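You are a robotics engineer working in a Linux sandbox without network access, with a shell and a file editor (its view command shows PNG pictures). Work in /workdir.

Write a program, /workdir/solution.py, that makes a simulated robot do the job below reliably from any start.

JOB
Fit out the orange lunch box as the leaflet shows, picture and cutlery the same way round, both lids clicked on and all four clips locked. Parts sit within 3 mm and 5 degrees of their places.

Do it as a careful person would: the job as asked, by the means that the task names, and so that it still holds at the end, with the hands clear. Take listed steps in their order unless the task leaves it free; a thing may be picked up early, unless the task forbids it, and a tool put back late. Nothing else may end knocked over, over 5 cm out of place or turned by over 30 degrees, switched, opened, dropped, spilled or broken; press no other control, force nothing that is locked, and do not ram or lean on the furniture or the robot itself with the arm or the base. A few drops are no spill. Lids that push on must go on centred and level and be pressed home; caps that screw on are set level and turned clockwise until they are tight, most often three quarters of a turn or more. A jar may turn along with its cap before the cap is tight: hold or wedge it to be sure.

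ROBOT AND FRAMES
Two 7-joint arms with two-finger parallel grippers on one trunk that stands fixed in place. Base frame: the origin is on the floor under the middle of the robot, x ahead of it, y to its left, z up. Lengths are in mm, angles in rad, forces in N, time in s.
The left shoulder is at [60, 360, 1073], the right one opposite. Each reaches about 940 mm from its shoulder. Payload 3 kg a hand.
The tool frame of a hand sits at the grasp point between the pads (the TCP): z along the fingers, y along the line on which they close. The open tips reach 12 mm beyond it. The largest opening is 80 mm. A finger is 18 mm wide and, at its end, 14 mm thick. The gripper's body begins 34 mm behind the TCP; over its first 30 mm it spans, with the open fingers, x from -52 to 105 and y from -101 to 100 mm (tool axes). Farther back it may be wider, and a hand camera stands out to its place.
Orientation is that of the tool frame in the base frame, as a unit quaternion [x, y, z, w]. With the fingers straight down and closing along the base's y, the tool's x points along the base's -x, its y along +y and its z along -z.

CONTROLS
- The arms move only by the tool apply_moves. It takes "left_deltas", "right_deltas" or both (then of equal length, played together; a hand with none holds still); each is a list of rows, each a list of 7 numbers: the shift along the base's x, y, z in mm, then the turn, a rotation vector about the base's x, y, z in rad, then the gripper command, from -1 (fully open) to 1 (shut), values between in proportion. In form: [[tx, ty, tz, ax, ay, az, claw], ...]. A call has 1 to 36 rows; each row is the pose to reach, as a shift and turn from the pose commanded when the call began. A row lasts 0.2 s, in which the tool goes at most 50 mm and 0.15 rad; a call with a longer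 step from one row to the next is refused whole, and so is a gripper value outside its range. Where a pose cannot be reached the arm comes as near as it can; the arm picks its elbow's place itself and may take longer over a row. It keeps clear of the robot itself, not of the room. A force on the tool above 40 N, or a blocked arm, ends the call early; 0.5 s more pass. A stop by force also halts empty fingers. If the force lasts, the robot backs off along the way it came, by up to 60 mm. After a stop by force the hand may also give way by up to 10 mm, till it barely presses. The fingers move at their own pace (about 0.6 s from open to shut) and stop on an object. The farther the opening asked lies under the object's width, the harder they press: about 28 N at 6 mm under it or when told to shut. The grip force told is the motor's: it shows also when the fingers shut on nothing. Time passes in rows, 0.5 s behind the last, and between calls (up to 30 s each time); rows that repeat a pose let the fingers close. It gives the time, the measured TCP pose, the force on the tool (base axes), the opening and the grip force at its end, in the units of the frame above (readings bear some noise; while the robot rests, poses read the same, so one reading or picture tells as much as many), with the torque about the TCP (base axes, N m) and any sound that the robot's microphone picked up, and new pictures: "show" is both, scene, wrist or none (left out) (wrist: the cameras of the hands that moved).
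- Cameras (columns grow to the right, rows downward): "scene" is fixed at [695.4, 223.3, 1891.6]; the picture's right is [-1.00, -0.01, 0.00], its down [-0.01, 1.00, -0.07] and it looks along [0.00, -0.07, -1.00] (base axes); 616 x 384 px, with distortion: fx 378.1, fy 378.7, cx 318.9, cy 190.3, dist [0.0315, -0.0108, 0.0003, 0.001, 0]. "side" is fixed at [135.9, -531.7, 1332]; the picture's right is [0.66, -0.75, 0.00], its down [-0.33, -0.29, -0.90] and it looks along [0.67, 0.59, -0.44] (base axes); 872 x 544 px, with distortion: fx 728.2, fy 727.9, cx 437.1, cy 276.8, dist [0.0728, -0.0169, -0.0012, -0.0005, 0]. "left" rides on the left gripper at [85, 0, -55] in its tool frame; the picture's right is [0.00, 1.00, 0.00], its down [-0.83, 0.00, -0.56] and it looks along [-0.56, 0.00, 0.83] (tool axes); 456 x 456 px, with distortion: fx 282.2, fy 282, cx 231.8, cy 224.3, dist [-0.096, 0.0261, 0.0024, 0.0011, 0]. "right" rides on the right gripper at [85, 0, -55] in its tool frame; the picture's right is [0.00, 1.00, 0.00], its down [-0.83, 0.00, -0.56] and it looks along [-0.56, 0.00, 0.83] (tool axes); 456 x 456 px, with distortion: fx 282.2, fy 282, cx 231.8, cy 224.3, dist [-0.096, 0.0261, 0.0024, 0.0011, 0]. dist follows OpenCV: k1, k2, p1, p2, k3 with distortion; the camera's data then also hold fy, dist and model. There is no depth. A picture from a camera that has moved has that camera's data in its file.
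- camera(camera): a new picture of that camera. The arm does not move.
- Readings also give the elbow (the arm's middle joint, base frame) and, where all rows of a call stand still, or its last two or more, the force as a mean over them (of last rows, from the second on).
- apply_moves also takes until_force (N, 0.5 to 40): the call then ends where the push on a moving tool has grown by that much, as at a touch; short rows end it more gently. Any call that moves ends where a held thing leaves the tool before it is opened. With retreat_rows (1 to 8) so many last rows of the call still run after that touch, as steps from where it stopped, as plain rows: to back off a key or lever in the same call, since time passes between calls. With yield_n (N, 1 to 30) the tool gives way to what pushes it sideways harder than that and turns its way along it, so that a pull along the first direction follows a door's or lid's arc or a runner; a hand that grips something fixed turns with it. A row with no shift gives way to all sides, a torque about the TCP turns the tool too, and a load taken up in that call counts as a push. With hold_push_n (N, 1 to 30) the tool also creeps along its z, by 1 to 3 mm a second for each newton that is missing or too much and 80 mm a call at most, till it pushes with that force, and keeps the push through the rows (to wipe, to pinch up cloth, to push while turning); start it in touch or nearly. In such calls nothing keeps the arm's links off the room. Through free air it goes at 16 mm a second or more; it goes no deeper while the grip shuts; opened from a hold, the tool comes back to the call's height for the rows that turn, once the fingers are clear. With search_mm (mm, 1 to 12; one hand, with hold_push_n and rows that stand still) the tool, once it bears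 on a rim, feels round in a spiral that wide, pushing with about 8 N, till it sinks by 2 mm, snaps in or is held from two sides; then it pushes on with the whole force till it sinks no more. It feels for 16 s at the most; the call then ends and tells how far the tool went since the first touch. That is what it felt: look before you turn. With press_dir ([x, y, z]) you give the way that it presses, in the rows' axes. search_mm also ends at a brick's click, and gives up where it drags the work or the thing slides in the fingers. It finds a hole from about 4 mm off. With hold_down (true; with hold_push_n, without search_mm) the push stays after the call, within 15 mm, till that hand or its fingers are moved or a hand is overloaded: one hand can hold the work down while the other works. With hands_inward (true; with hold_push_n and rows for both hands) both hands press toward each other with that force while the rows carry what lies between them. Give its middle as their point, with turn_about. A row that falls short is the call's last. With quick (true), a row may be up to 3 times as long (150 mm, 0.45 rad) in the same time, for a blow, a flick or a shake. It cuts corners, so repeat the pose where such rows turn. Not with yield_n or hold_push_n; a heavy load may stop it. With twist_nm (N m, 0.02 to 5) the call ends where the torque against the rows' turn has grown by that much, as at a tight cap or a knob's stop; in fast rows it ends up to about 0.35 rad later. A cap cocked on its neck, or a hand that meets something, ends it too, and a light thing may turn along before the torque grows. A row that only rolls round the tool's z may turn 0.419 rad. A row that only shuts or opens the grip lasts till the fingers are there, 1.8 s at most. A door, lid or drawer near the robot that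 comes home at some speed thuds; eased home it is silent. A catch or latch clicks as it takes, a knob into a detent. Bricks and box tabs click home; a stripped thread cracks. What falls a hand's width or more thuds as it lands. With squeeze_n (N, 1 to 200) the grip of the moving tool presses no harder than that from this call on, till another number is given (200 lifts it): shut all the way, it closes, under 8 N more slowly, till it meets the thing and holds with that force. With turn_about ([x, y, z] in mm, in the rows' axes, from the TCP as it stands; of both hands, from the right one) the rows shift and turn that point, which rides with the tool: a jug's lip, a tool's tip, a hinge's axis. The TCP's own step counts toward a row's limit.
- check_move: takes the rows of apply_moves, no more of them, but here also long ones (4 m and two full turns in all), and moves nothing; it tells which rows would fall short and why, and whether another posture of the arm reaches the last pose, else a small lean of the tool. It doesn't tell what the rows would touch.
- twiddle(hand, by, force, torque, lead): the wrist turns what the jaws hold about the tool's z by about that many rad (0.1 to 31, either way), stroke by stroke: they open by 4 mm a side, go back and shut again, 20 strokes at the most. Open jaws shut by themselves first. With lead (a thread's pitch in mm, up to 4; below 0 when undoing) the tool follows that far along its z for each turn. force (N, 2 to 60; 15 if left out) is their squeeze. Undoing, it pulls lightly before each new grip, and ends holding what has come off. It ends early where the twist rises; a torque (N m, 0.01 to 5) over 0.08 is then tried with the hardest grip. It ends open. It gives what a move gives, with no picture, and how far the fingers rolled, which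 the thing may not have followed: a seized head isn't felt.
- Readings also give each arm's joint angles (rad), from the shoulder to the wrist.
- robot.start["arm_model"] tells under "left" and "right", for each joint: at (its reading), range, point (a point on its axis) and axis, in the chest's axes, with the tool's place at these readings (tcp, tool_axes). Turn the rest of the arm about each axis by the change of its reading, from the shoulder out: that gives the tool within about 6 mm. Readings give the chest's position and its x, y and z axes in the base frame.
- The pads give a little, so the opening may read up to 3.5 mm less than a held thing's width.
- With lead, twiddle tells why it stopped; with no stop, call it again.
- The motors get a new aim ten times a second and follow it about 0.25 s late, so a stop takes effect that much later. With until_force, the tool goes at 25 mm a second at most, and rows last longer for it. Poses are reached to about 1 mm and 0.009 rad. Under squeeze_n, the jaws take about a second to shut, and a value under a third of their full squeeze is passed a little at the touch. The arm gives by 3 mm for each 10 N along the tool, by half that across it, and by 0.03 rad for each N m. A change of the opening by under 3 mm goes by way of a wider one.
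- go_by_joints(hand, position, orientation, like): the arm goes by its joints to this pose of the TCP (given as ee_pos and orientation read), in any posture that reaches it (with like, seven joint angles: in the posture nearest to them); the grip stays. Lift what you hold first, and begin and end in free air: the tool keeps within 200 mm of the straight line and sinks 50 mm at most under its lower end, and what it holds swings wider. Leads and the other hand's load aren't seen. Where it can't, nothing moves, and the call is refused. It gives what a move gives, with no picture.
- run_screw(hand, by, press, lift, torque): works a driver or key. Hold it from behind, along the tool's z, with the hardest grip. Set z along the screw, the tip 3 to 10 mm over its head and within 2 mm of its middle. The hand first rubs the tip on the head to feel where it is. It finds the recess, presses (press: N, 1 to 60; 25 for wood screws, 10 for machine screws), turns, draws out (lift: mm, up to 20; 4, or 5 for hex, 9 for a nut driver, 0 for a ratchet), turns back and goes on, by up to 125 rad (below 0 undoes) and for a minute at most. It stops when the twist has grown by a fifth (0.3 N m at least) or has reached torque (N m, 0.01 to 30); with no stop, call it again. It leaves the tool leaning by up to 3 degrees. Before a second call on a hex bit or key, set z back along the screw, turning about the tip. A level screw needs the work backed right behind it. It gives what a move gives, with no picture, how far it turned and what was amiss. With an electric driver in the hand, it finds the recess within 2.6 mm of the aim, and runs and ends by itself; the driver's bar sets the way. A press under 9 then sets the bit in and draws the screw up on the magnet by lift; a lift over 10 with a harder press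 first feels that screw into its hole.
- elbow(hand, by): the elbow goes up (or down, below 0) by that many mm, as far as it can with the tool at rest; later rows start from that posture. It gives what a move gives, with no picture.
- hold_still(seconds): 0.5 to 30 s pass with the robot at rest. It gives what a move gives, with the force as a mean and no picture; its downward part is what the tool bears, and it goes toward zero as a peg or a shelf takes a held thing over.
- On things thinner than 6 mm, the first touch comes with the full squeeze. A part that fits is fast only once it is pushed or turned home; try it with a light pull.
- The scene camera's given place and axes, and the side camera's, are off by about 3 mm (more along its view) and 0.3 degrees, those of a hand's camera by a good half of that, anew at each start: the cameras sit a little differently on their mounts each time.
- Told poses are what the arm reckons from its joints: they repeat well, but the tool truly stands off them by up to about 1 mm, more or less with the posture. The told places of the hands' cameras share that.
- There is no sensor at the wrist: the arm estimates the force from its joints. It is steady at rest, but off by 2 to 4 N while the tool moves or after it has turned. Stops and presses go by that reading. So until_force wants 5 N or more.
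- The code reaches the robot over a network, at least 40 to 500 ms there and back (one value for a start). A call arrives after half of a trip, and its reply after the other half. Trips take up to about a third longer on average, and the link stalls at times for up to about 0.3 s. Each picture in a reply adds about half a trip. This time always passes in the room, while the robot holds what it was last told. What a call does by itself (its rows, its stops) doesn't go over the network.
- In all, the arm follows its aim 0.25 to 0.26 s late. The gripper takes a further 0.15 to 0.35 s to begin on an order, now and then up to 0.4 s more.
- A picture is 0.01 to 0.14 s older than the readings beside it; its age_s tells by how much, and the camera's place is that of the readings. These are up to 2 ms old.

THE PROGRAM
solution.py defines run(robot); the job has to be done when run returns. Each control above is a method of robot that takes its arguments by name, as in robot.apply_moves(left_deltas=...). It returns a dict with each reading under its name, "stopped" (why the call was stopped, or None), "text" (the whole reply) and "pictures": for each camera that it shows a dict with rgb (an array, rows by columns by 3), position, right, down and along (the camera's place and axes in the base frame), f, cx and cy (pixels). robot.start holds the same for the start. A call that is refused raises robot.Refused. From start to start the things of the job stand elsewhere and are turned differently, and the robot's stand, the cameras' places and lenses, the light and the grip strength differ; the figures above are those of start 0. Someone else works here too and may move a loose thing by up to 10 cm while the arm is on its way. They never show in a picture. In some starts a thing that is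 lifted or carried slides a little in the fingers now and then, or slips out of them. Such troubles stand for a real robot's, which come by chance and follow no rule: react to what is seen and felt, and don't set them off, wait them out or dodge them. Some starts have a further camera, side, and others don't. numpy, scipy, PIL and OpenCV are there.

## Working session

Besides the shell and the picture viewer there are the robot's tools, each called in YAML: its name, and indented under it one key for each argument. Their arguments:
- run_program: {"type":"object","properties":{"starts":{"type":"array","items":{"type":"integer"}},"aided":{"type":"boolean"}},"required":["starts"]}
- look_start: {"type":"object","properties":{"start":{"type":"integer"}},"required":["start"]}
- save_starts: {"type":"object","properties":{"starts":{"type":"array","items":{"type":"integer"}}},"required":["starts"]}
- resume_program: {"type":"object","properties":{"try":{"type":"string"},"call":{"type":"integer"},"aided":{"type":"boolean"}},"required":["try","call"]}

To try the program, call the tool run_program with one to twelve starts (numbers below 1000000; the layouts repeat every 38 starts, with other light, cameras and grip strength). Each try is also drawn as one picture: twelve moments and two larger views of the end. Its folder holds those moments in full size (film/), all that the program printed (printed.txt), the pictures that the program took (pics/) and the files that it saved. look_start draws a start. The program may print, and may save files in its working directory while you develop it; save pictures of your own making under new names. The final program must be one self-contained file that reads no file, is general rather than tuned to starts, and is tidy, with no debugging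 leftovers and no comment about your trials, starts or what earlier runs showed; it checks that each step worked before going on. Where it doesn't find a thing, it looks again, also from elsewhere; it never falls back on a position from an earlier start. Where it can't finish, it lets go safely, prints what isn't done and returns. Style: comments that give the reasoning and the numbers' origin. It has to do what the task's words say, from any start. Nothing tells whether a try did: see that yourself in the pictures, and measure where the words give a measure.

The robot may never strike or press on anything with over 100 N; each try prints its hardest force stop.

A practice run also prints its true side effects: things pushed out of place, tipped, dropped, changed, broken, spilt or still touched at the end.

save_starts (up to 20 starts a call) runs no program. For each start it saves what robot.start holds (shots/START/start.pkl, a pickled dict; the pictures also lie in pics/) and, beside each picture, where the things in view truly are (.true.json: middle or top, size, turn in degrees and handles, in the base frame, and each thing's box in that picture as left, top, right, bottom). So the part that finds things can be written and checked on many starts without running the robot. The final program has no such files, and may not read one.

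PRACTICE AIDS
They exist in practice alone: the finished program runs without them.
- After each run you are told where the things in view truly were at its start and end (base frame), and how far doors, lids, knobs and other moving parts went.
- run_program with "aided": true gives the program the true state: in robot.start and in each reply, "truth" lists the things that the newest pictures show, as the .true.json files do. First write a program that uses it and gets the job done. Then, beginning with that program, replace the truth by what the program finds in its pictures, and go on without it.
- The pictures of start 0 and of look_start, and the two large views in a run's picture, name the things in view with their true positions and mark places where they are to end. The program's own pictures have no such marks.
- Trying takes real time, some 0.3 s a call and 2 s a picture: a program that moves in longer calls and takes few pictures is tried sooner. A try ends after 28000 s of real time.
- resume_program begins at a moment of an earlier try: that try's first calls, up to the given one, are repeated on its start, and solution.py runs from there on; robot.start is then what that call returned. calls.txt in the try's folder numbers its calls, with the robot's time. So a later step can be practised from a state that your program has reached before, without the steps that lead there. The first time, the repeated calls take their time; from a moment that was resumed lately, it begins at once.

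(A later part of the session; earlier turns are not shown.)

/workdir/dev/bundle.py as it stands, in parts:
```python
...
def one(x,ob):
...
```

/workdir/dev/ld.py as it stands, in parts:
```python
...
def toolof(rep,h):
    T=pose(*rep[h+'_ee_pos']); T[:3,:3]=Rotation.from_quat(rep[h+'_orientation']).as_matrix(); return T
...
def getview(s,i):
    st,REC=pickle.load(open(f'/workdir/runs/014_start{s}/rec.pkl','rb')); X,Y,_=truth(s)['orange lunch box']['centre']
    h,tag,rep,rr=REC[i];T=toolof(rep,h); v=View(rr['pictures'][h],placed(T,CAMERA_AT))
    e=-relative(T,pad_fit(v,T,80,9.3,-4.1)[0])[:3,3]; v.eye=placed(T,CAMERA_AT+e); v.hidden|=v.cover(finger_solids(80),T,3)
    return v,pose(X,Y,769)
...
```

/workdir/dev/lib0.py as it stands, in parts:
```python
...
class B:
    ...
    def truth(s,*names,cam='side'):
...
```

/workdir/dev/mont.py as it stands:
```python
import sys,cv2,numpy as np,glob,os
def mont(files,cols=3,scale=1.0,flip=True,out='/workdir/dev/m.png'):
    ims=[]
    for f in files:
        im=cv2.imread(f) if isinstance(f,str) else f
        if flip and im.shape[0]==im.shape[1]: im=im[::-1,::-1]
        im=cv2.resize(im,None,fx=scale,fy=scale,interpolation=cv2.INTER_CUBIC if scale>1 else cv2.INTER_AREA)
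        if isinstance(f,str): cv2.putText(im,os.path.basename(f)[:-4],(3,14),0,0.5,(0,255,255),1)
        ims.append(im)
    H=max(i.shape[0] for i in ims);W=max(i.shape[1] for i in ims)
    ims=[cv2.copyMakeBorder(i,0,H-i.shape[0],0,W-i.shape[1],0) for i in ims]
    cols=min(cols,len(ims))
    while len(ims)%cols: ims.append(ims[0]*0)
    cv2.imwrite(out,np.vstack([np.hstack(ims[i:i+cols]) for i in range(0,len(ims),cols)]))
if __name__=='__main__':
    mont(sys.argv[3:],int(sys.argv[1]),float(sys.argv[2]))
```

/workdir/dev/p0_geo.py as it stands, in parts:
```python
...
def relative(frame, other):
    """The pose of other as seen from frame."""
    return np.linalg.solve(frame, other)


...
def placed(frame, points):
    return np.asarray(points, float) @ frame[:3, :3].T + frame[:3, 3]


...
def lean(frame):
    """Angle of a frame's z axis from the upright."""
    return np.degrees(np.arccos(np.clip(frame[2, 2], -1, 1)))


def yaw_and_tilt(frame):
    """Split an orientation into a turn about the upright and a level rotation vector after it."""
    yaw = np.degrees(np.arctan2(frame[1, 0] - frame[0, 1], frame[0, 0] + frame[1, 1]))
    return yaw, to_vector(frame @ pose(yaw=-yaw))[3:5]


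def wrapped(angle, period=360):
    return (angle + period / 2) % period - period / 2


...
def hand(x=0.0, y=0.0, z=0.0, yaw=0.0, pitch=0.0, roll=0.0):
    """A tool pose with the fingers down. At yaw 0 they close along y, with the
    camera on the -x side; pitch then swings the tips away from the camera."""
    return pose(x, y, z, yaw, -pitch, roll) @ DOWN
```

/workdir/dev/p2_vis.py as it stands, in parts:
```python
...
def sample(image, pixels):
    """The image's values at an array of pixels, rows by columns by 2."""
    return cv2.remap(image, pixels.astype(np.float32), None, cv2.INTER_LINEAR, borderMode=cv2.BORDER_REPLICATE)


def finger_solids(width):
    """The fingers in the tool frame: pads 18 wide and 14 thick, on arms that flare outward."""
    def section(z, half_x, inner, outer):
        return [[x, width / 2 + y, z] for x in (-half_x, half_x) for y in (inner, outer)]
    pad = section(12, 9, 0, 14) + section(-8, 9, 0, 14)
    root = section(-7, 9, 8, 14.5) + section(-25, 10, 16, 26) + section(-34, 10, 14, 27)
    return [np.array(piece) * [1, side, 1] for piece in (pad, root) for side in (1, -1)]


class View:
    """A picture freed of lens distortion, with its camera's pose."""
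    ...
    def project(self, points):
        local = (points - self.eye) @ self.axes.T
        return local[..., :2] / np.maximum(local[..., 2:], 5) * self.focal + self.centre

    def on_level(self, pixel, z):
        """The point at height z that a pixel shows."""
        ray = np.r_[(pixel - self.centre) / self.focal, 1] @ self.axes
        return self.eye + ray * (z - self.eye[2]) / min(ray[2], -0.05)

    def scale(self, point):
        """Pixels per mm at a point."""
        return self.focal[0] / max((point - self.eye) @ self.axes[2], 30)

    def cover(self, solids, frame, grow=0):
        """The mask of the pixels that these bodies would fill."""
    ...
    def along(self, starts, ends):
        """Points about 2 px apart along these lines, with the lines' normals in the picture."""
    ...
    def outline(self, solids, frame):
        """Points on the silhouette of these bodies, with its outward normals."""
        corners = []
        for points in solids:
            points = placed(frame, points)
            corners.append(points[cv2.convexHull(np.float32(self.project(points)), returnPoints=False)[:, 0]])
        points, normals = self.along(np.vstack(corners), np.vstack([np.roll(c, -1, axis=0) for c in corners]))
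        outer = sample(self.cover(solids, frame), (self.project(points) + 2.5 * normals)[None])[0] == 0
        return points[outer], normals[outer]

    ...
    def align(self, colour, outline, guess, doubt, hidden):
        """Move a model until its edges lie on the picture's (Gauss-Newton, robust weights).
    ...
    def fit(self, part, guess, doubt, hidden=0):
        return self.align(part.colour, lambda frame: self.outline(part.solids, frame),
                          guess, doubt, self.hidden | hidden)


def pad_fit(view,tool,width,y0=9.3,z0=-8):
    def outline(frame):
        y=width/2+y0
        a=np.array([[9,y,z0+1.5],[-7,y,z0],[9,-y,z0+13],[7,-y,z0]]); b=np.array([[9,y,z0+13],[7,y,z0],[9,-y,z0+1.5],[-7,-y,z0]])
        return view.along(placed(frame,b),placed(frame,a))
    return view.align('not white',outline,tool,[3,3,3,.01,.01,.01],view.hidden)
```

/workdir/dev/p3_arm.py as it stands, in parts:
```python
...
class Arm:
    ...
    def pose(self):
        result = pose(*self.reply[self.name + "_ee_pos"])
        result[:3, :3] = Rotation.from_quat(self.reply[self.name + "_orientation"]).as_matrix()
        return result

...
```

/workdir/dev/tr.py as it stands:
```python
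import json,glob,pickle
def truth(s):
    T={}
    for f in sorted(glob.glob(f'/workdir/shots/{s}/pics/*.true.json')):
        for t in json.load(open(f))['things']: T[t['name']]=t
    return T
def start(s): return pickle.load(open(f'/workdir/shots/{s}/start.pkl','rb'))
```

View /workdir/dev/m1.png

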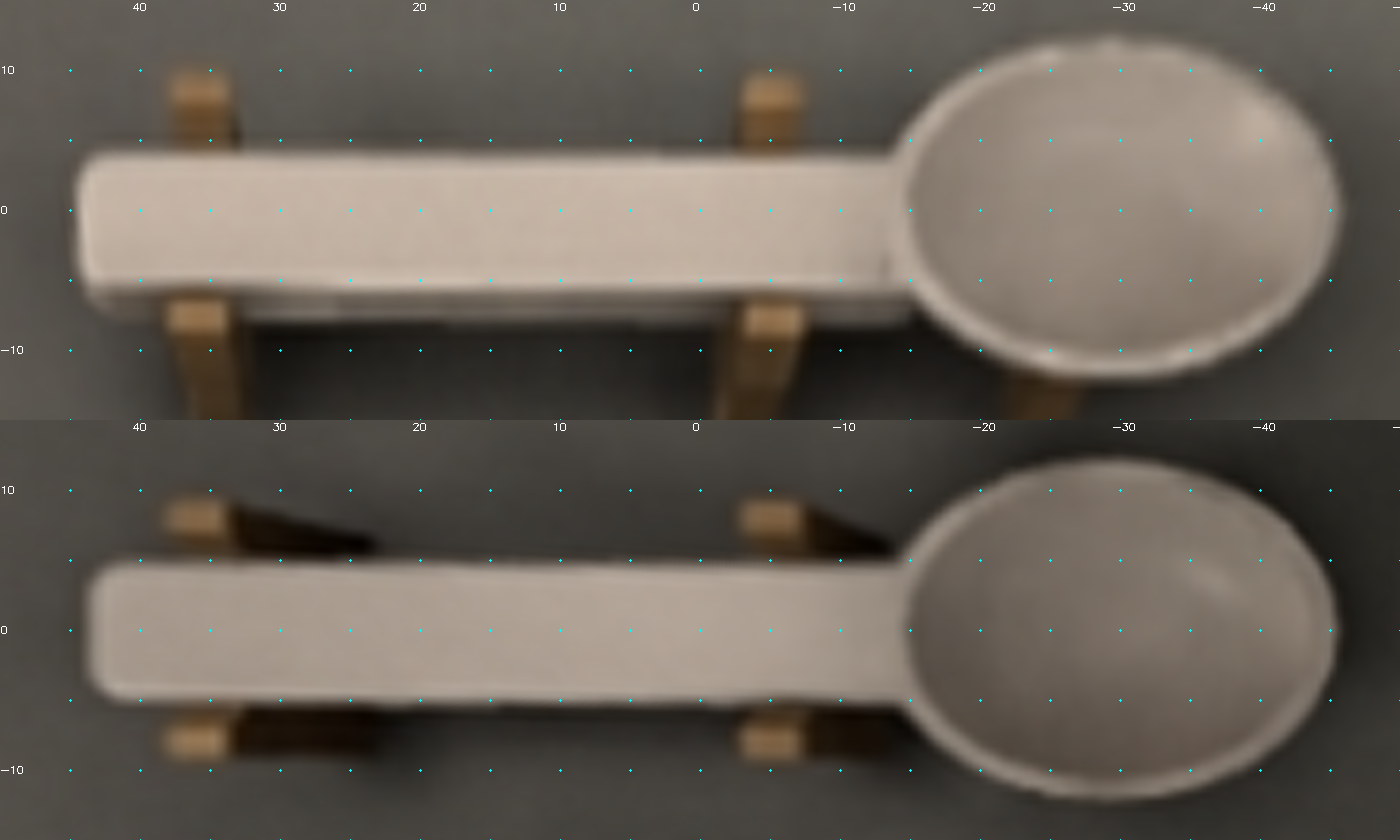

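View /workdir/dev/m.png

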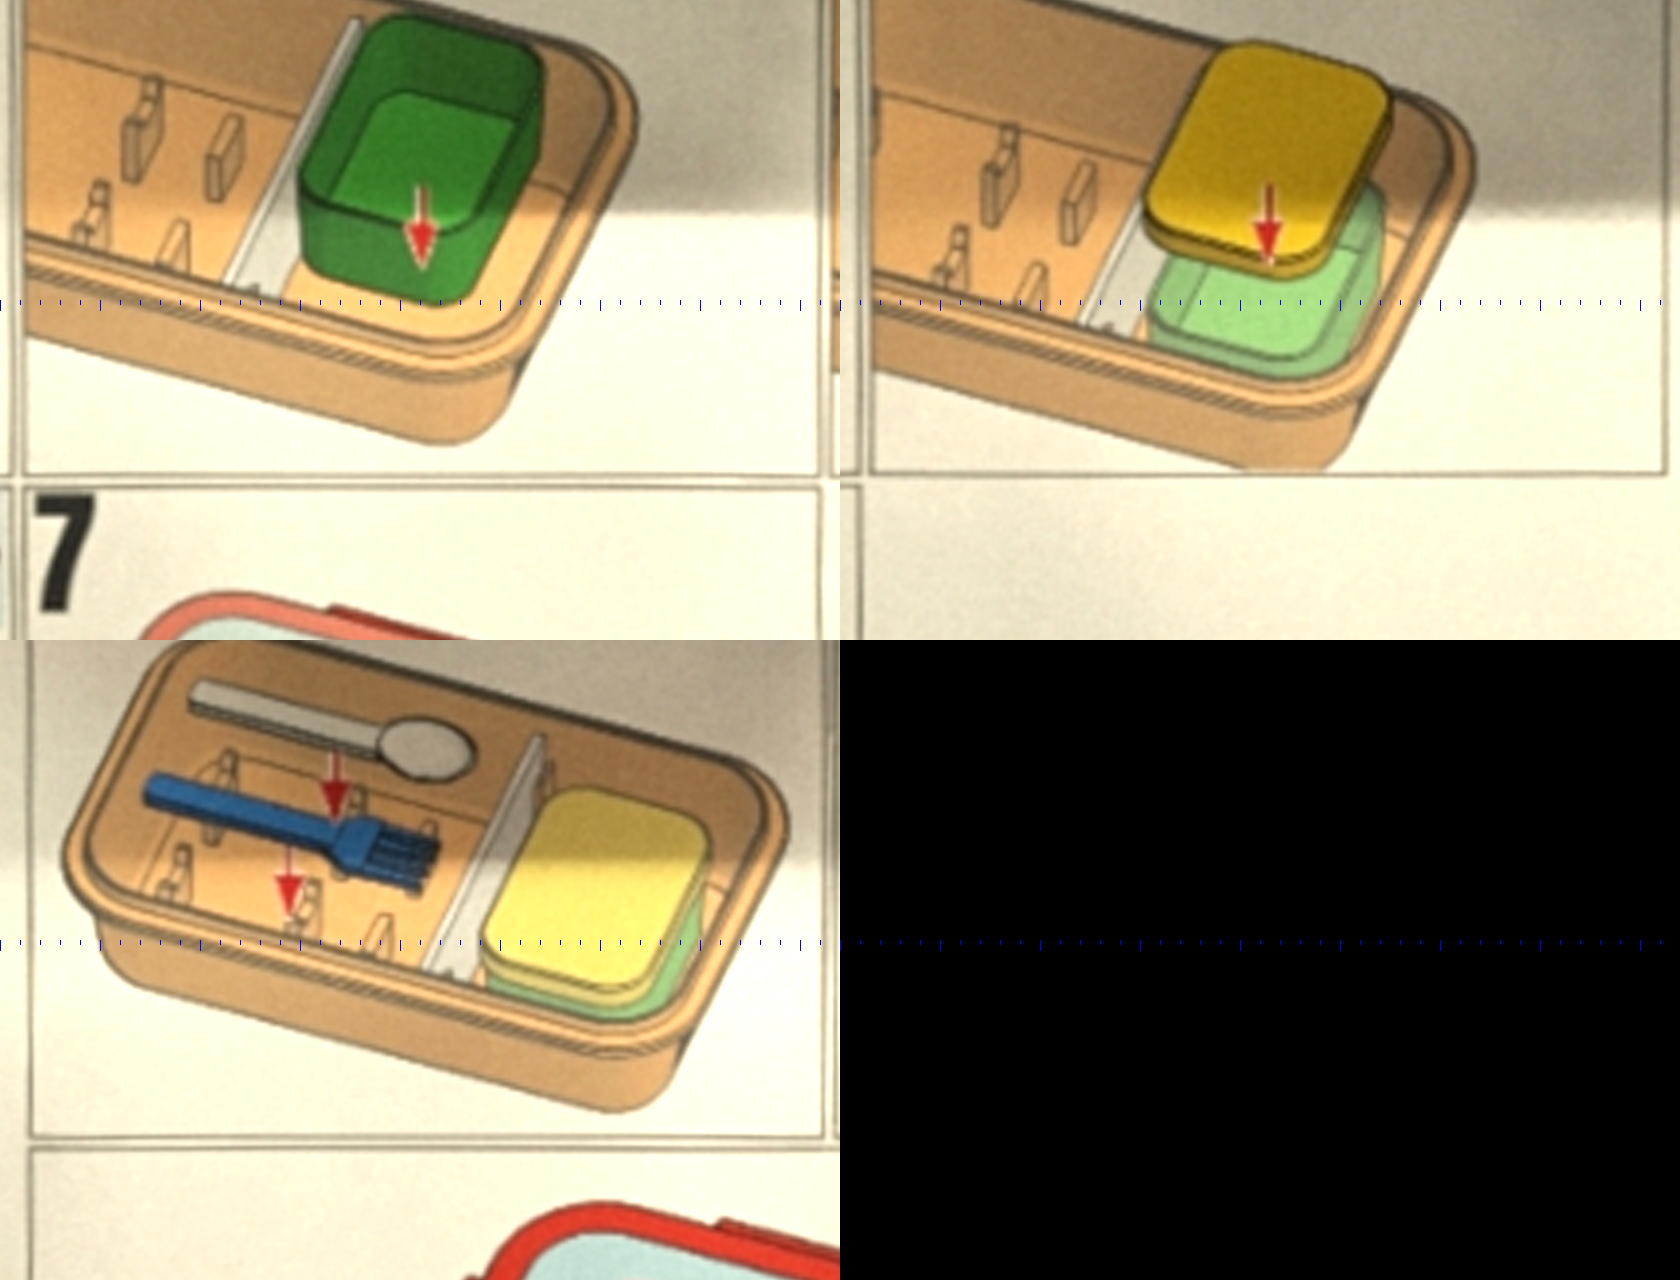

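```bash
cd /workdir/dev; mkdir -p old; cp p1_parts.py p2_vis.py ld.py bundle.py old/; cat > p1_parts.py <<'E'
# --------------------------------------------------------------------- parts
# Each part's frame has its origin in the middle of its underside and, once the
# part is in place, the box's axes: x across the box, y toward the cutlery end.
# Sizes are measured on the parts; places come from the leaflet's drawings.

def ring(half_x, half_y, radius, z):
    """Points round a level rectangle with rounded corners."""
    angles = np.radians([quarter + a for quarter in range(0, 360, 90) for a in np.linspace(0.1, 89.9, 7)])
    ways = np.c_[np.cos(angles), np.sin(angles)]
    return np.c_[np.sign(ways) * [half_x - radius, half_y - radius] + ways * radius, np.full(len(ways), z)]


def solid(*sections, y=0.0):
    """A convex body, as the points of its level sections."""
    return np.vstack([ring(*section) for section in sections]) + [0, y, 0]


def block(x, y, z, frame=np.eye(4)):
    """A cuboid with these spans, as the pose of its middle and its half sizes."""
    spans = np.array([x, y, z], float)
    return frame @ pose(*spans.mean(axis=1)), np.ptp(spans, axis=1) / 2


def both_ways(x, y, z):
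    return [block(x, y, z), block(x, y, z, pose(yaw=180))]


@dataclass(eq=False)
class Grip:
    tool: np.ndarray     # the tool's pose in the part's frame
    width: float         # what the opening reads when the part is held
    enter: float         # the opening on the way in
    leave: float         # the opening to let go
    hold: float = 0.0    # the opening asked for while holding
    butt: float = 0.0    # the fingers come down this far off and then slide up against the part
    cost: float = 0.0


@dataclass(eq=False)
class Part:
    name: str
    colour: str
    solids: list                # what the cameras see of it
    blocks: list                # what the hands must avoid
    symmetric: bool = True      # whether half a turn makes no difference
    goal: np.ndarray = None     # its place in the box
    entry: float = 0.0          # from this height over its place it may touch something
    grips: tuple = ()           # grips that fit into the box
    spare_grips: tuple = ()     # grips that only serve to bring it nearer
    marks: tuple = ()           # coloured spots that tell which way round it lies

    def turns(self, frame):
        return [frame, frame @ pose(yaw=180)] if self.symmetric else [frame]


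def outside_grips(length, width, z):
    """Grips across a small part. A slanted hand reaches up to 100 mm farther than an upright one."""
    return tuple(
        Grip(pose(yaw=yaw) @ hand(x=shift, z=z + 0.02 * abs(pitch), pitch=pitch), size - 1,
             min(size + 14, 80), min(size + 8, 80),
             cost=abs(pitch) / 15 + abs(shift) / 10 + (size == length))
        for size, yaws, shifts in ((width, (0, 180), (0, 10, -10, 20, -20)), (length, (90, -90), (0, 9, -9)))
        for yaw in yaws for shift in shifts for pitch in range(-50, 51, 10))


BOX = Part(
    "orange box", "orange", symmetric=False,
    solids=[solid((62.4, 101.3, 29.5, 42.3), (62.4, 101.3, 29.5, 44.2), (55, 94, 23, 50)),
            solid((49, 88, 17, 0), (56, 95, 23, 42))],
    blocks=[block((-50, 50), (-89, 89), (0, 3)),
            *both_ways((54.5, 62.5), (-95, 95), (25, 50)), *both_ways((49, 54), (-89, 89), (0, 25)),
            *both_ways((-56, 56), (93.5, 101.5), (25, 50)), *both_ways((-50, 50), (88, 93), (0, 25))])
CRADLES = [block((x - 9, x + 9), (y - 2, y + 2), (3, 20)) for x in (-20, 20) for y in (8, 31.5, 72.5)]
BOX.blocks += CRADLES

DIVIDER = Part(
    "divider", "white", goal=pose(0, -18, 3), entry=40,
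    solids=[solid((50.6, 1.5, 0.1, 43.7), (45.2, 1.5, 0.1, 0))],
    blocks=[block((-51, 51), (-1.5, 1.5), (0, 44))],
    grips=tuple(Grip(hand(z=39, yaw=yaw, pitch=pitch), 2.2, 20, 14, cost=abs(pitch) / 8)
                for yaw in (0, 180) for pitch in (0, 8, -8, 16, -16)))

# The box leaves no room for a finger beside the tub, so the fingers spread inside it.
TUB = Part(
    "tub", "green", goal=pose(0, -54, 3), entry=48,
    solids=[solid((36.6, 25.6, 12.4, 31.7), (34.4, 23.4, 10.4, 0))],
    blocks=[block((-36.5, 36.5), (-19, 19), (0, 32)), block((-30, 30), (-25.5, 25.5), (0, 32))],
    grips=tuple(Grip(hand(z=31, yaw=yaw), width, width - 12, width - 10, hold=width + 8, cost=cost)
                for yaw, width, cost in ((0, 18.2, 0), (180, 18.2, 0), (90, 40.8, 1), (-90, 40.8, 1))),
    spare_grips=outside_grips(73, 51, 28))

# Held by its ends and with the tips only: there the fingers just fit inside the box's rim.
TUB_LID = Part(
    "tub lid", "yellow", goal=pose(0, -54, 32), entry=20,
    solids=[solid((37.8, 26.8, 13.8, 3.5), (37.8, 26.8, 13.8, 11.3))],
    blocks=[block((-38, 38), (-20, 20), (3, 12)), block((-31, 31), (-27, 27), (3, 12))],
    grips=tuple(Grip(hand(z=16, yaw=yaw), 75.1, 80, 78.5) for yaw in (90, -90)),
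    spare_grips=outside_grips(76, 54, 15))

# Between the two cradles, and shallow, so that the fingers' flare stays over the rim.
# The higher grip is for a piece that lies flat on the board.
HANDLE = solid((4.75, 30, 1.5, 0), (4.75, 30, 1.5, 3.6), y=14.6)
HANDLE_GRIPS = tuple(Grip(hand(y=16, z=z, yaw=yaw), 8.8, 18, 14, cost=cost)
                     for z, cost in ((10, 0), (13, 2)) for yaw in (90, -90))
CUTLERY_BLOCKS = [block((-5, 5), (-15, 45), (0, 4)), block((-12, 12), (-45, -15), (0, 5))]

FORK = Part(
    "fork", "blue", symmetric=False, goal=pose(-20, 36, 20), entry=14,
    solids=[HANDLE, np.array([[side * x, y, z] for side in (1, -1) for z in (0.3, 2.3)
                              for x, y in ((5, -12), (10.5, -21.3), (9.6, -45))])],
    blocks=CUTLERY_BLOCKS, grips=HANDLE_GRIPS)

SPOON = Part(
    "spoon", "white", symmetric=False, goal=pose(20, 36, 20), entry=14,
    solids=[HANDLE, ring(1, 1, 1, 5) * [12.2, 16.3, 1] + [0, -29, 0]],
    blocks=CUTLERY_BLOCKS, grips=HANDLE_GRIPS)

# The lid is too wide for the jaws, so they take an end clip by its two ends. The
# fingers' sides butt against the lid's skirt, or the hinge would fold. What the
# cameras follow is the picture inside the red frame.
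LID = Part(
    "box lid", "not red", symmetric=False, goal=pose(0, 0, 46), entry=18,
    solids=[solid((53.1, 92.1, 20, 8.4))],
    blocks=[block((-63, 63), (-102, 102), (0, 10)),
            *both_ways((63, 86), (-53, 53), (4, 17)), *both_ways((-27, 27), (102, 125), (4, 17))],
    grips=tuple(Grip(pose(yaw=yaw) @ hand(y=111, z=10.5, yaw=-90), 54.2, 62, 64, butt=3) for yaw in (0, 180)),
    marks=(("green", (17, -26, 8.4)), ("red", (21.5, 61, 8.4))))

CONTENTS = DIVIDER, TUB, TUB_LID, FORK, SPOON
PARTS = *CONTENTS, LID   # in the leaflet's order

# The workplace, from the box's spot on the work board.
FURNITURE = [
    block((-127, 700), (-1500, 1500), (-200, -9)),              # bench
    block((-125, 85), (-380, 380), (-100, 0)),                  # work board
    block((-25, 15), (-168, -152), (0, 10)),                    # the divider's stand
    *(block((-90, -28), (y - 2, y + 2), (0, top))               # cutlery rests
      for y, top in ((-248.5, 18), (-289.5, 18), (-313, 12))),
    block((-55, 35), (170, 330), (0, 30)),                      # the lid's block
    block((-8, 200), (-204, 232), (0, 315), pose(98, 0, -9, pitch=30)),   # leaflet, with 8 mm to spare
    block((-86, 300), (-1300, -554), (-9, 1200)),               # shelf rack, with 6 mm to spare
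    block((185, 700), (-1500, 1500), (-9, 15)),                 # flat things behind the board
    block((300, 700), (-1500, 1500), (-9, 300))]                # tall things along the wall


E
python3 - <<'E'
s=open('p2_vis.py').read()
s=s[:s.index('def pad_fit')].rstrip()+'\n'
s=s.replace('''    pad = section(12, 9, 0, 14) + section(-8, 9, 0, 14)
    root = section(-7, 9, 8, 14.5) + section(-25, 10, 16, 26) + section(-34, 10, 14, 27)''','''    pad = section(12, 9, 0, 14) + section(-4.5, 9, 0, 14)
    root = section(-4.5, 9, 8, 14.5) + section(-24, 10, 12, 26) + section(-34, 10, 10, 27)''')
s+='''
    def shows_marks(self, part, frame):
        return all(sample(self.score(colour), self.project(placed(frame, [[point]])))[0, 0] > 0.3
                   for colour, point in part.marks)

    def blobs(self, colour):
        """Outlines of the patches of a colour; for white, at several levels of brightness."""
        score = self.score(colour)
        levels = np.arange(np.percentile(score, 25), score.max(), 0.4) if colour == "white" else [0.5]
        for level in levels:
            mask = np.uint8((score > level) & (self.hidden == 0))
            for contour in cv2.findContours(mask, cv2.RETR_LIST, cv2.CHAIN_APPROX_SIMPLE)[0]:
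                if cv2.contourArea(contour, oriented=True) < -40:   # holes run the other way round
                    yield contour

    def guesses(self, part, contour, level, attitudes):
        """Poses that lay the part's silhouette over a patch, each with the share of overlap."""
        def middle(mask):
            moments = cv2.moments(mask, True)
            return np.array([moments["m10"], moments["m01"]]) / max(moments["m00"], 1)

        patch = cv2.drawContours(np.zeros_like(self.hidden), [contour], 0, 1, -1)
        for attitude in attitudes:
            points = placed(attitude, np.vstack(part.solids))
            height = level + np.ptp(points[:, 2]) / 2
            spot = self.on_level(middle(patch), height)
            for yaw in range(0, 180 if part.symmetric and lean(attitude) < 1 else 360, 10):
                frame = pose(*spot, yaw) @ pose(*-points.mean(axis=0)) @ attitude
                frame = pose(*spot - self.on_level(middle(self.cover(part.solids, frame)), height)) @ frame
                mask = self.cover(part.solids, frame) & ~self.hidden
                if self.shows_marks(part, frame):
                    yield cv2.countNonZero(mask & patch) / cv2.countNonZero(mask | patch), frame

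    def find(self, part, level, plausible, attitudes=(np.eye(4),)):
        """Search the whole picture for a part that lies at about this level. Gives match and pose."""
        sides = np.sort(np.ptp(np.vstack(part.solids), axis=0))
        guesses = []
        for contour in self.blobs(part.colour):
            middle, size, _ = cv2.minAreaRect(contour)
            spot = self.on_level(np.array(middle), level)
            short, long = np.sort(size) / self.scale(spot)
            if plausible(spot) and 0.55 < long / sides[2] < 1.7 and short < 1.5 * np.hypot(*sides[:2]):
                guesses += self.guesses(part, contour, level, attitudes)
        best = 0.0, None
        for overlap, guess in sorted(guesses, key=lambda entry: -entry[0])[:6]:
            frame, _, _ = self.fit(part, guess, (8, 8, 15, 6, 6, 6))
            frame, match, seen = self.fit(part, frame, (4, 4, 8, 4, 4, 3))
            if (overlap > 0.5 and seen > 0.6 and match > max(best[0], 0.72) and plausible(frame[:3, 3])
                    and self.shows_marks(part, frame)):
                best = match, frame
        return best

    def roughness(self, blocks, frame):
        """How much edge there is where these blocks would be seen."""
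        grey = cv2.GaussianBlur(self.rgb.mean(axis=2), (0, 0), 1)
        return np.hypot(*np.gradient(grey))[self.cover(map(corners, blocks), frame, 2) > 0].mean()

    def camera_error(self, tool, width):
        """How far a hand camera sits off its nominal place, from where it sees the
        borders between the dark pads and the light fingers; None if they don't show."""
        y, top = width / 2 + 9.3, -4.1
        starts = [[9, y, top + 13], [7, y, top], [9, -y, top + 1.5], [-7, -y, top]]
        ends = [[9, y, top + 1.5], [-7, y, top], [9, -y, top + 13], [7, -y, top]]
        fingers, match, _ = self.align(
            "not white", lambda frame: self.along(placed(frame, starts), placed(frame, ends)),
            tool, (3, 3, 3, 0.01, 0.01, 0.01), self.hidden)
        return -relative(tool, fingers)[:3, 3] if match > 0.85 else None


'''
s=s.replace('''        corners = []
        for points in solids:
            points = placed(frame, points)
            corners.append(points[cv2.convexHull(np.float32(self.project(points)), returnPoints=False)[:, 0]])
        points, normals = self.along(np.vstack(corners), np.vstack([np.roll(c, -1, axis=0) for c in corners]))
''','''        hulls = []
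        for points in solids:
            points = placed(frame, points)
            hulls.append(points[cv2.convexHull(np.float32(self.project(points)), returnPoints=False)[:, 0]])
        points, normals = self.along(np.vstack(hulls), np.vstack([np.roll(h, -1, axis=0) for h in hulls]))
''')
open('p2_vis.py','w').write(s)
s=open('p1_parts.py').read()
s=s.replace('''def both_ways''','''def corners(cuboid):
    frame, half = cuboid
    return placed(frame, half * list(itertools.product((-1, 1), repeat=3)))


def both_ways''')
open('p1_parts.py','w').write(s)
s=open('ld.py').read().replace("e=-relative(T,pad_fit(v,T,80,9.3,-4.1)[0])[:3,3]","e=v.camera_error(T,80)")
s+='''
NAMES={BOX:('orange lunch box',25),LID:('balloon lunch box lid',5),DIVIDER:('lunch box divider',22),TUB:('pickle tub',16),TUB_LID:('pickle tub lid',6),FORK:('small fork',2),SPOON:('small spoon',3)}
def err(part,P,TT):
    n,h=NAMES[part]; t=TT[n]
    return np.r_[placed(P,[0,0,h])-t['centre'],wrapped(yaw_and_tilt(P)[0]-t['yaw']-90,180 if part.symmetric or part is BOX else 360),lean(P)-t['tilt']]
'''
open('ld.py','w').write(s)
E
cat > t.py <<'E'
from ld import *
np.set_printoptions(precision=0)
t0=time.time()
for s in range(38):
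    d=start(s);TT=truth(s);out=[]
    for c,p in d['pictures'].items():
        v=View(p)
        if c in('left','right'): v.hidden|=v.cover(finger_solids(80),toolof(d,c),8)
        q,P=v.find(BOX,770,lambda p:300<p[0]<950 and abs(p[1])<700 and abs(p[2]-770)<80)
        if P is not None: out.append('%s %.2f %.0f'%(c[:2],q,np.abs(err(BOX,P,TT)).max()))
    print(s,*out,sep=' | ')
print(time.time()-t0)
E
python3 t.py
```

```text
0 | sc 0.86 5 | le 0.91 7 | si 0.95 12
1 | sc 0.95 5 | le 0.75 4 | si 0.79 23
2 | sc 0.99 5 | le 1.00 2 | si 0.89 11
3 | sc 0.95 6 | le 0.77 11 | si 0.90 16
4 | sc 0.99 4 | le 0.90 4 | si 0.89 22
5 | sc 1.00 5 | le 0.75 4 | si 0.82 36
6 | le 1.00 4 | si 0.81 35
7 | sc 0.99 5 | le 0.99 2 | si 0.74 25
8 | le 1.00 2 | si 0.96 5
9 | sc 0.98 3 | le 0.83 6 | si 0.90 13
10 | le 0.87 3 | si 0.87 17
11 | le 0.89 5 | si 0.84 15
12 | sc 0.79 8 | le 0.91 5 | si 0.96 9
13 | sc 1.00 4 | le 0.91 2
14 | le 0.88 4 | si 0.96 11
15 | sc 0.98 10 | le 0.94 5 | si 0.80 25
16 | le 0.85 3 | si 0.85 19
17 | sc 0.79 4 | le 0.93 3 | si 0.96 11
18 | sc 1.00 7 | le 0.87 5 | si 0.92 10
19 | sc 1.00 4 | le 1.00 4 | si 0.95 13
20 | le 0.82 4 | si 0.84 45
21 | sc 0.98 4 | le 0.86 6 | si 0.94 23
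22 | sc 0.94 14 | le 0.85 7 | si 0.83 12
23 | sc 0.98 5 | le 0.87 5 | si 0.89 17
24 | sc 0.77 16 | le 1.00 3 | si 0.92 16
25 | sc 1.00 4 | le 0.90 3 | si 0.96 10
26 | sc 0.89 8 | le 0.73 1 | si 0.82 20
27 | sc 0.91 19 | le 0.73 2 | si 0.97 10
28 | sc 0.97 3 | le 0.93 5 | si 0.83 18
29 | sc 0.91 9 | le 0.81 12 | si 0.93 7
30 | le 0.95 3 | si 0.91 13
31 | sc 0.87 6 | le 0.88 3 | si 0.98 15
32 | sc 0.99 4 | le 0.90 2 | si 0.83 25
33 | sc 1.00 3 | le 0.90 4 | si 0.76 26
34 | le 0.88 3 | si 0.90 14
35 | le 0.90 3 | si 0.88 18
36 | le 0.88 3 | si 0.89 24
37 | le 0.90 4 | si 0.95 11
34.43754601478577
```

```bash
cd /workdir/dev; cat > t.py <<'E'
from ld import *
np.set_printoptions(precision=1)
t0=time.time()
S={p:[] for p in NAMES}; miss={p:[] for p in NAMES}
for s in (2,5,22,8):
    TT=truth(s)
    for i in range(22):
        v,B=getview(s,i)
        def pl(p):
            x,y,z=p-B[:3,3]; return -140<x<200 and -570<y<450 and -30<z<80
        for part in NAMES:
            q,P=v.find(part,769+(25 if part is LID else 3),pl)
            n,h=NAMES[part]; G=pose(*TT[n]['centre'],TT[n]['yaw']+90)@pose(z=-h)
            px=v.project(placed(G,np.vstack(part.solids))); vis=(sample(v.hidden,px[None])==0).mean()
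            if P is None:
                if vis>.95: miss[part].append((s,i))
                continue
            e=err(part,P,TT)
            if np.abs(e).max()>8: print(s,i,part.name,'%.2f vis %.2f'%(q,vis),e)
            else: S[part].append(np.r_[e,q])
for p in S: print(p.name,len(S[p]),np.mean(S[p],0),np.std(S[p],0),'miss',miss[p])
print(time.time()-t0)
E
python3 t.py
```

```text
2 0 divider 0.91 vis 1.00 [133.8 279.2  16.9  84.5  22.1]
2 1 divider 0.79 vis 0.38 [142.1 286.8   8.1  86.7  27.7]
2 2 fork 0.96 vis 1.00 [-3.4 -9.3 -7.1 -0.4  2.2]
2 3 divider 0.93 vis 1.00 [ -9.  335.6   7.7   4.4   8.5]
2 3 spoon 1.00 vis 1.00 [ -4.4 -13.3 -10.4   0.7   4. ]
2 4 divider 0.77 vis 1.00 [-74.7 192.5  14.6  89.6   3.9]
2 4 tub 0.86 vis 1.00 [  1.4 -12.2  -0.5  -6.7  20.3]
2 4 spoon 1.00 vis 1.00 [ -2.3 -13.7  -6.7   0.1   1. ]
2 6 divider 0.84 vis 0.00 [146.4 264.3   6.4  84.1  23.9]
2 8 tub lid 0.97 vis 1.00 [-1.8 16.6  1.1  3.5  0.3]
2 10 divider 0.88 vis 0.50 [146.  233.1   2.7  84.6  25.2]
2 12 spoon 0.95 vis 0.35 [ 1.5  2.4 -6.4  5.3 16.2]
2 13 fork 0.93 vis 1.00 [ -5.3 -12.9 -11.7   0.2   1.4]
2 15 divider 0.94 vis 1.00 [97.8 53.9 37.4 83.7 30.2]
2 15 fork 0.99 vis 1.00 [ 0.4  0.  -2.3  0.1  9.5]
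2 17 orange box 0.75 vis 0.88 [-1.5 -0.2 -9.2  0.9  6.8]
2 18 tub lid 0.83 vis 0.93 [  6.6   2.8 -16.2  77.8  17.9]
2 19 fork 0.81 vis 1.00 [ -3.9  -8.  -11.1   1.6   5.2]
2 20 divider 0.74 vis 0.00 [167.   24.4   5.6   8.9  18.5]
2 21 spoon 0.89 vis 0.75 [  5.5  -0.1 -12.5  -1.4  17.3]
5 0 divider 0.93 vis 1.00 [137.8 279.7  14.3  85.4  22.2]
5 0 spoon 0.83 vis 0.00 [ 43.   92.  -10.3  93.1  44.4]
5 1 divider 0.79 vis 0.38 [143.7 287.3   7.5  86.6  26.8]
5 1 spoon 1.00 vis 1.00 [ 85.9 106.5  -6.1  85.2  59.7]
5 2 tub lid 1.00 vis 1.00 [-3.1 -8.3 -2.6  5.  -1.8]
5 2 fork 1.00 vis 1.00 [ -5.5 -17.8  -9.   -0.4   0.9]
5 2 spoon 1.00 vis 1.00 [ -3.  -14.9  -6.2  -0.2   0.3]
5 3 divider 0.94 vis 1.00 [-12.9 331.8   8.4   0.5   1.7]
5 3 spoon 1.00 vis 1.00 [ -7.7 -19.6 -11.6   0.8   4.7]
5 4 divider 0.85 vis 1.00 [-69.6 200.3  23.   89.8   1.1]
5 4 tub 0.94 vis 1.00 [ -2.1   8.5   3.9 -17.6   0.4]
5 4 tub lid 1.00 vis 1.00 [-2.2 -2.6  0.4  8.1 -1.2]
5 4 fork 0.90 vis 1.00 [ -7.5 -26.2  -9.3  -0.1   2. ]
5 4 spoon 1.00 vis 1.00 [ -3.9 -20.2  -7.8   0.4   2.3]
5 6 divider 0.84 vis 0.00 [146.8 263.3   8.   85.   22. ]
5 8 divider 0.77 vis 1.00 [ 71.2 282.4  -9.4  77.9  26.8]
5 8 tub lid 0.95 vis 1.00 [-3.8 -2.3  1.5 69.6 -0.7]
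5 10 divider 0.94 vis 0.50 [146.1 232.7   5.6  84.8  30.7]
5 11 fork 0.94 vis 0.91 [  3.3  -7.7 -10.9  -1.9   9.8]
5 11 spoon 0.99 vis 0.92 [  8.5 -10.4 -14.7  -6.6  10.8]
5 12 spoon 0.88 vis 0.33 [ 1.2  4.1 -4.4  5.  14.8]
5 13 fork 0.95 vis 1.00 [ -6.7 -16.3 -12.7   0.8   4.2]
5 15 divider 0.94 vis 1.00 [ 87.7  49.2  48.8 -86.4  21.4]
5 15 fork 0.96 vis 1.00 [ 0.6  1.1 -3.2 -0.4 10.5]
5 16 fork 0.96 vis 1.00 [ 0.4  0.9 -1.2 -1.4  8. ]Traceback (most recent call last):
  File "/workdir/dev/t.py", line 8, in <module>
    v,B=getview(s,i)
        ~~~~~~~^^^^^
  File "/workdir/dev/ld.py", line 19, in getview
    e=v.camera_error(T,80); v.eye=placed(T,CAMERA_AT+e); v.hidden|=v.cover(finger_solids(80),T,3)
                                           ~~~~~~~~~^~
TypeError: unsupported operand type(s) for +: 'float' and 'NoneType'
```

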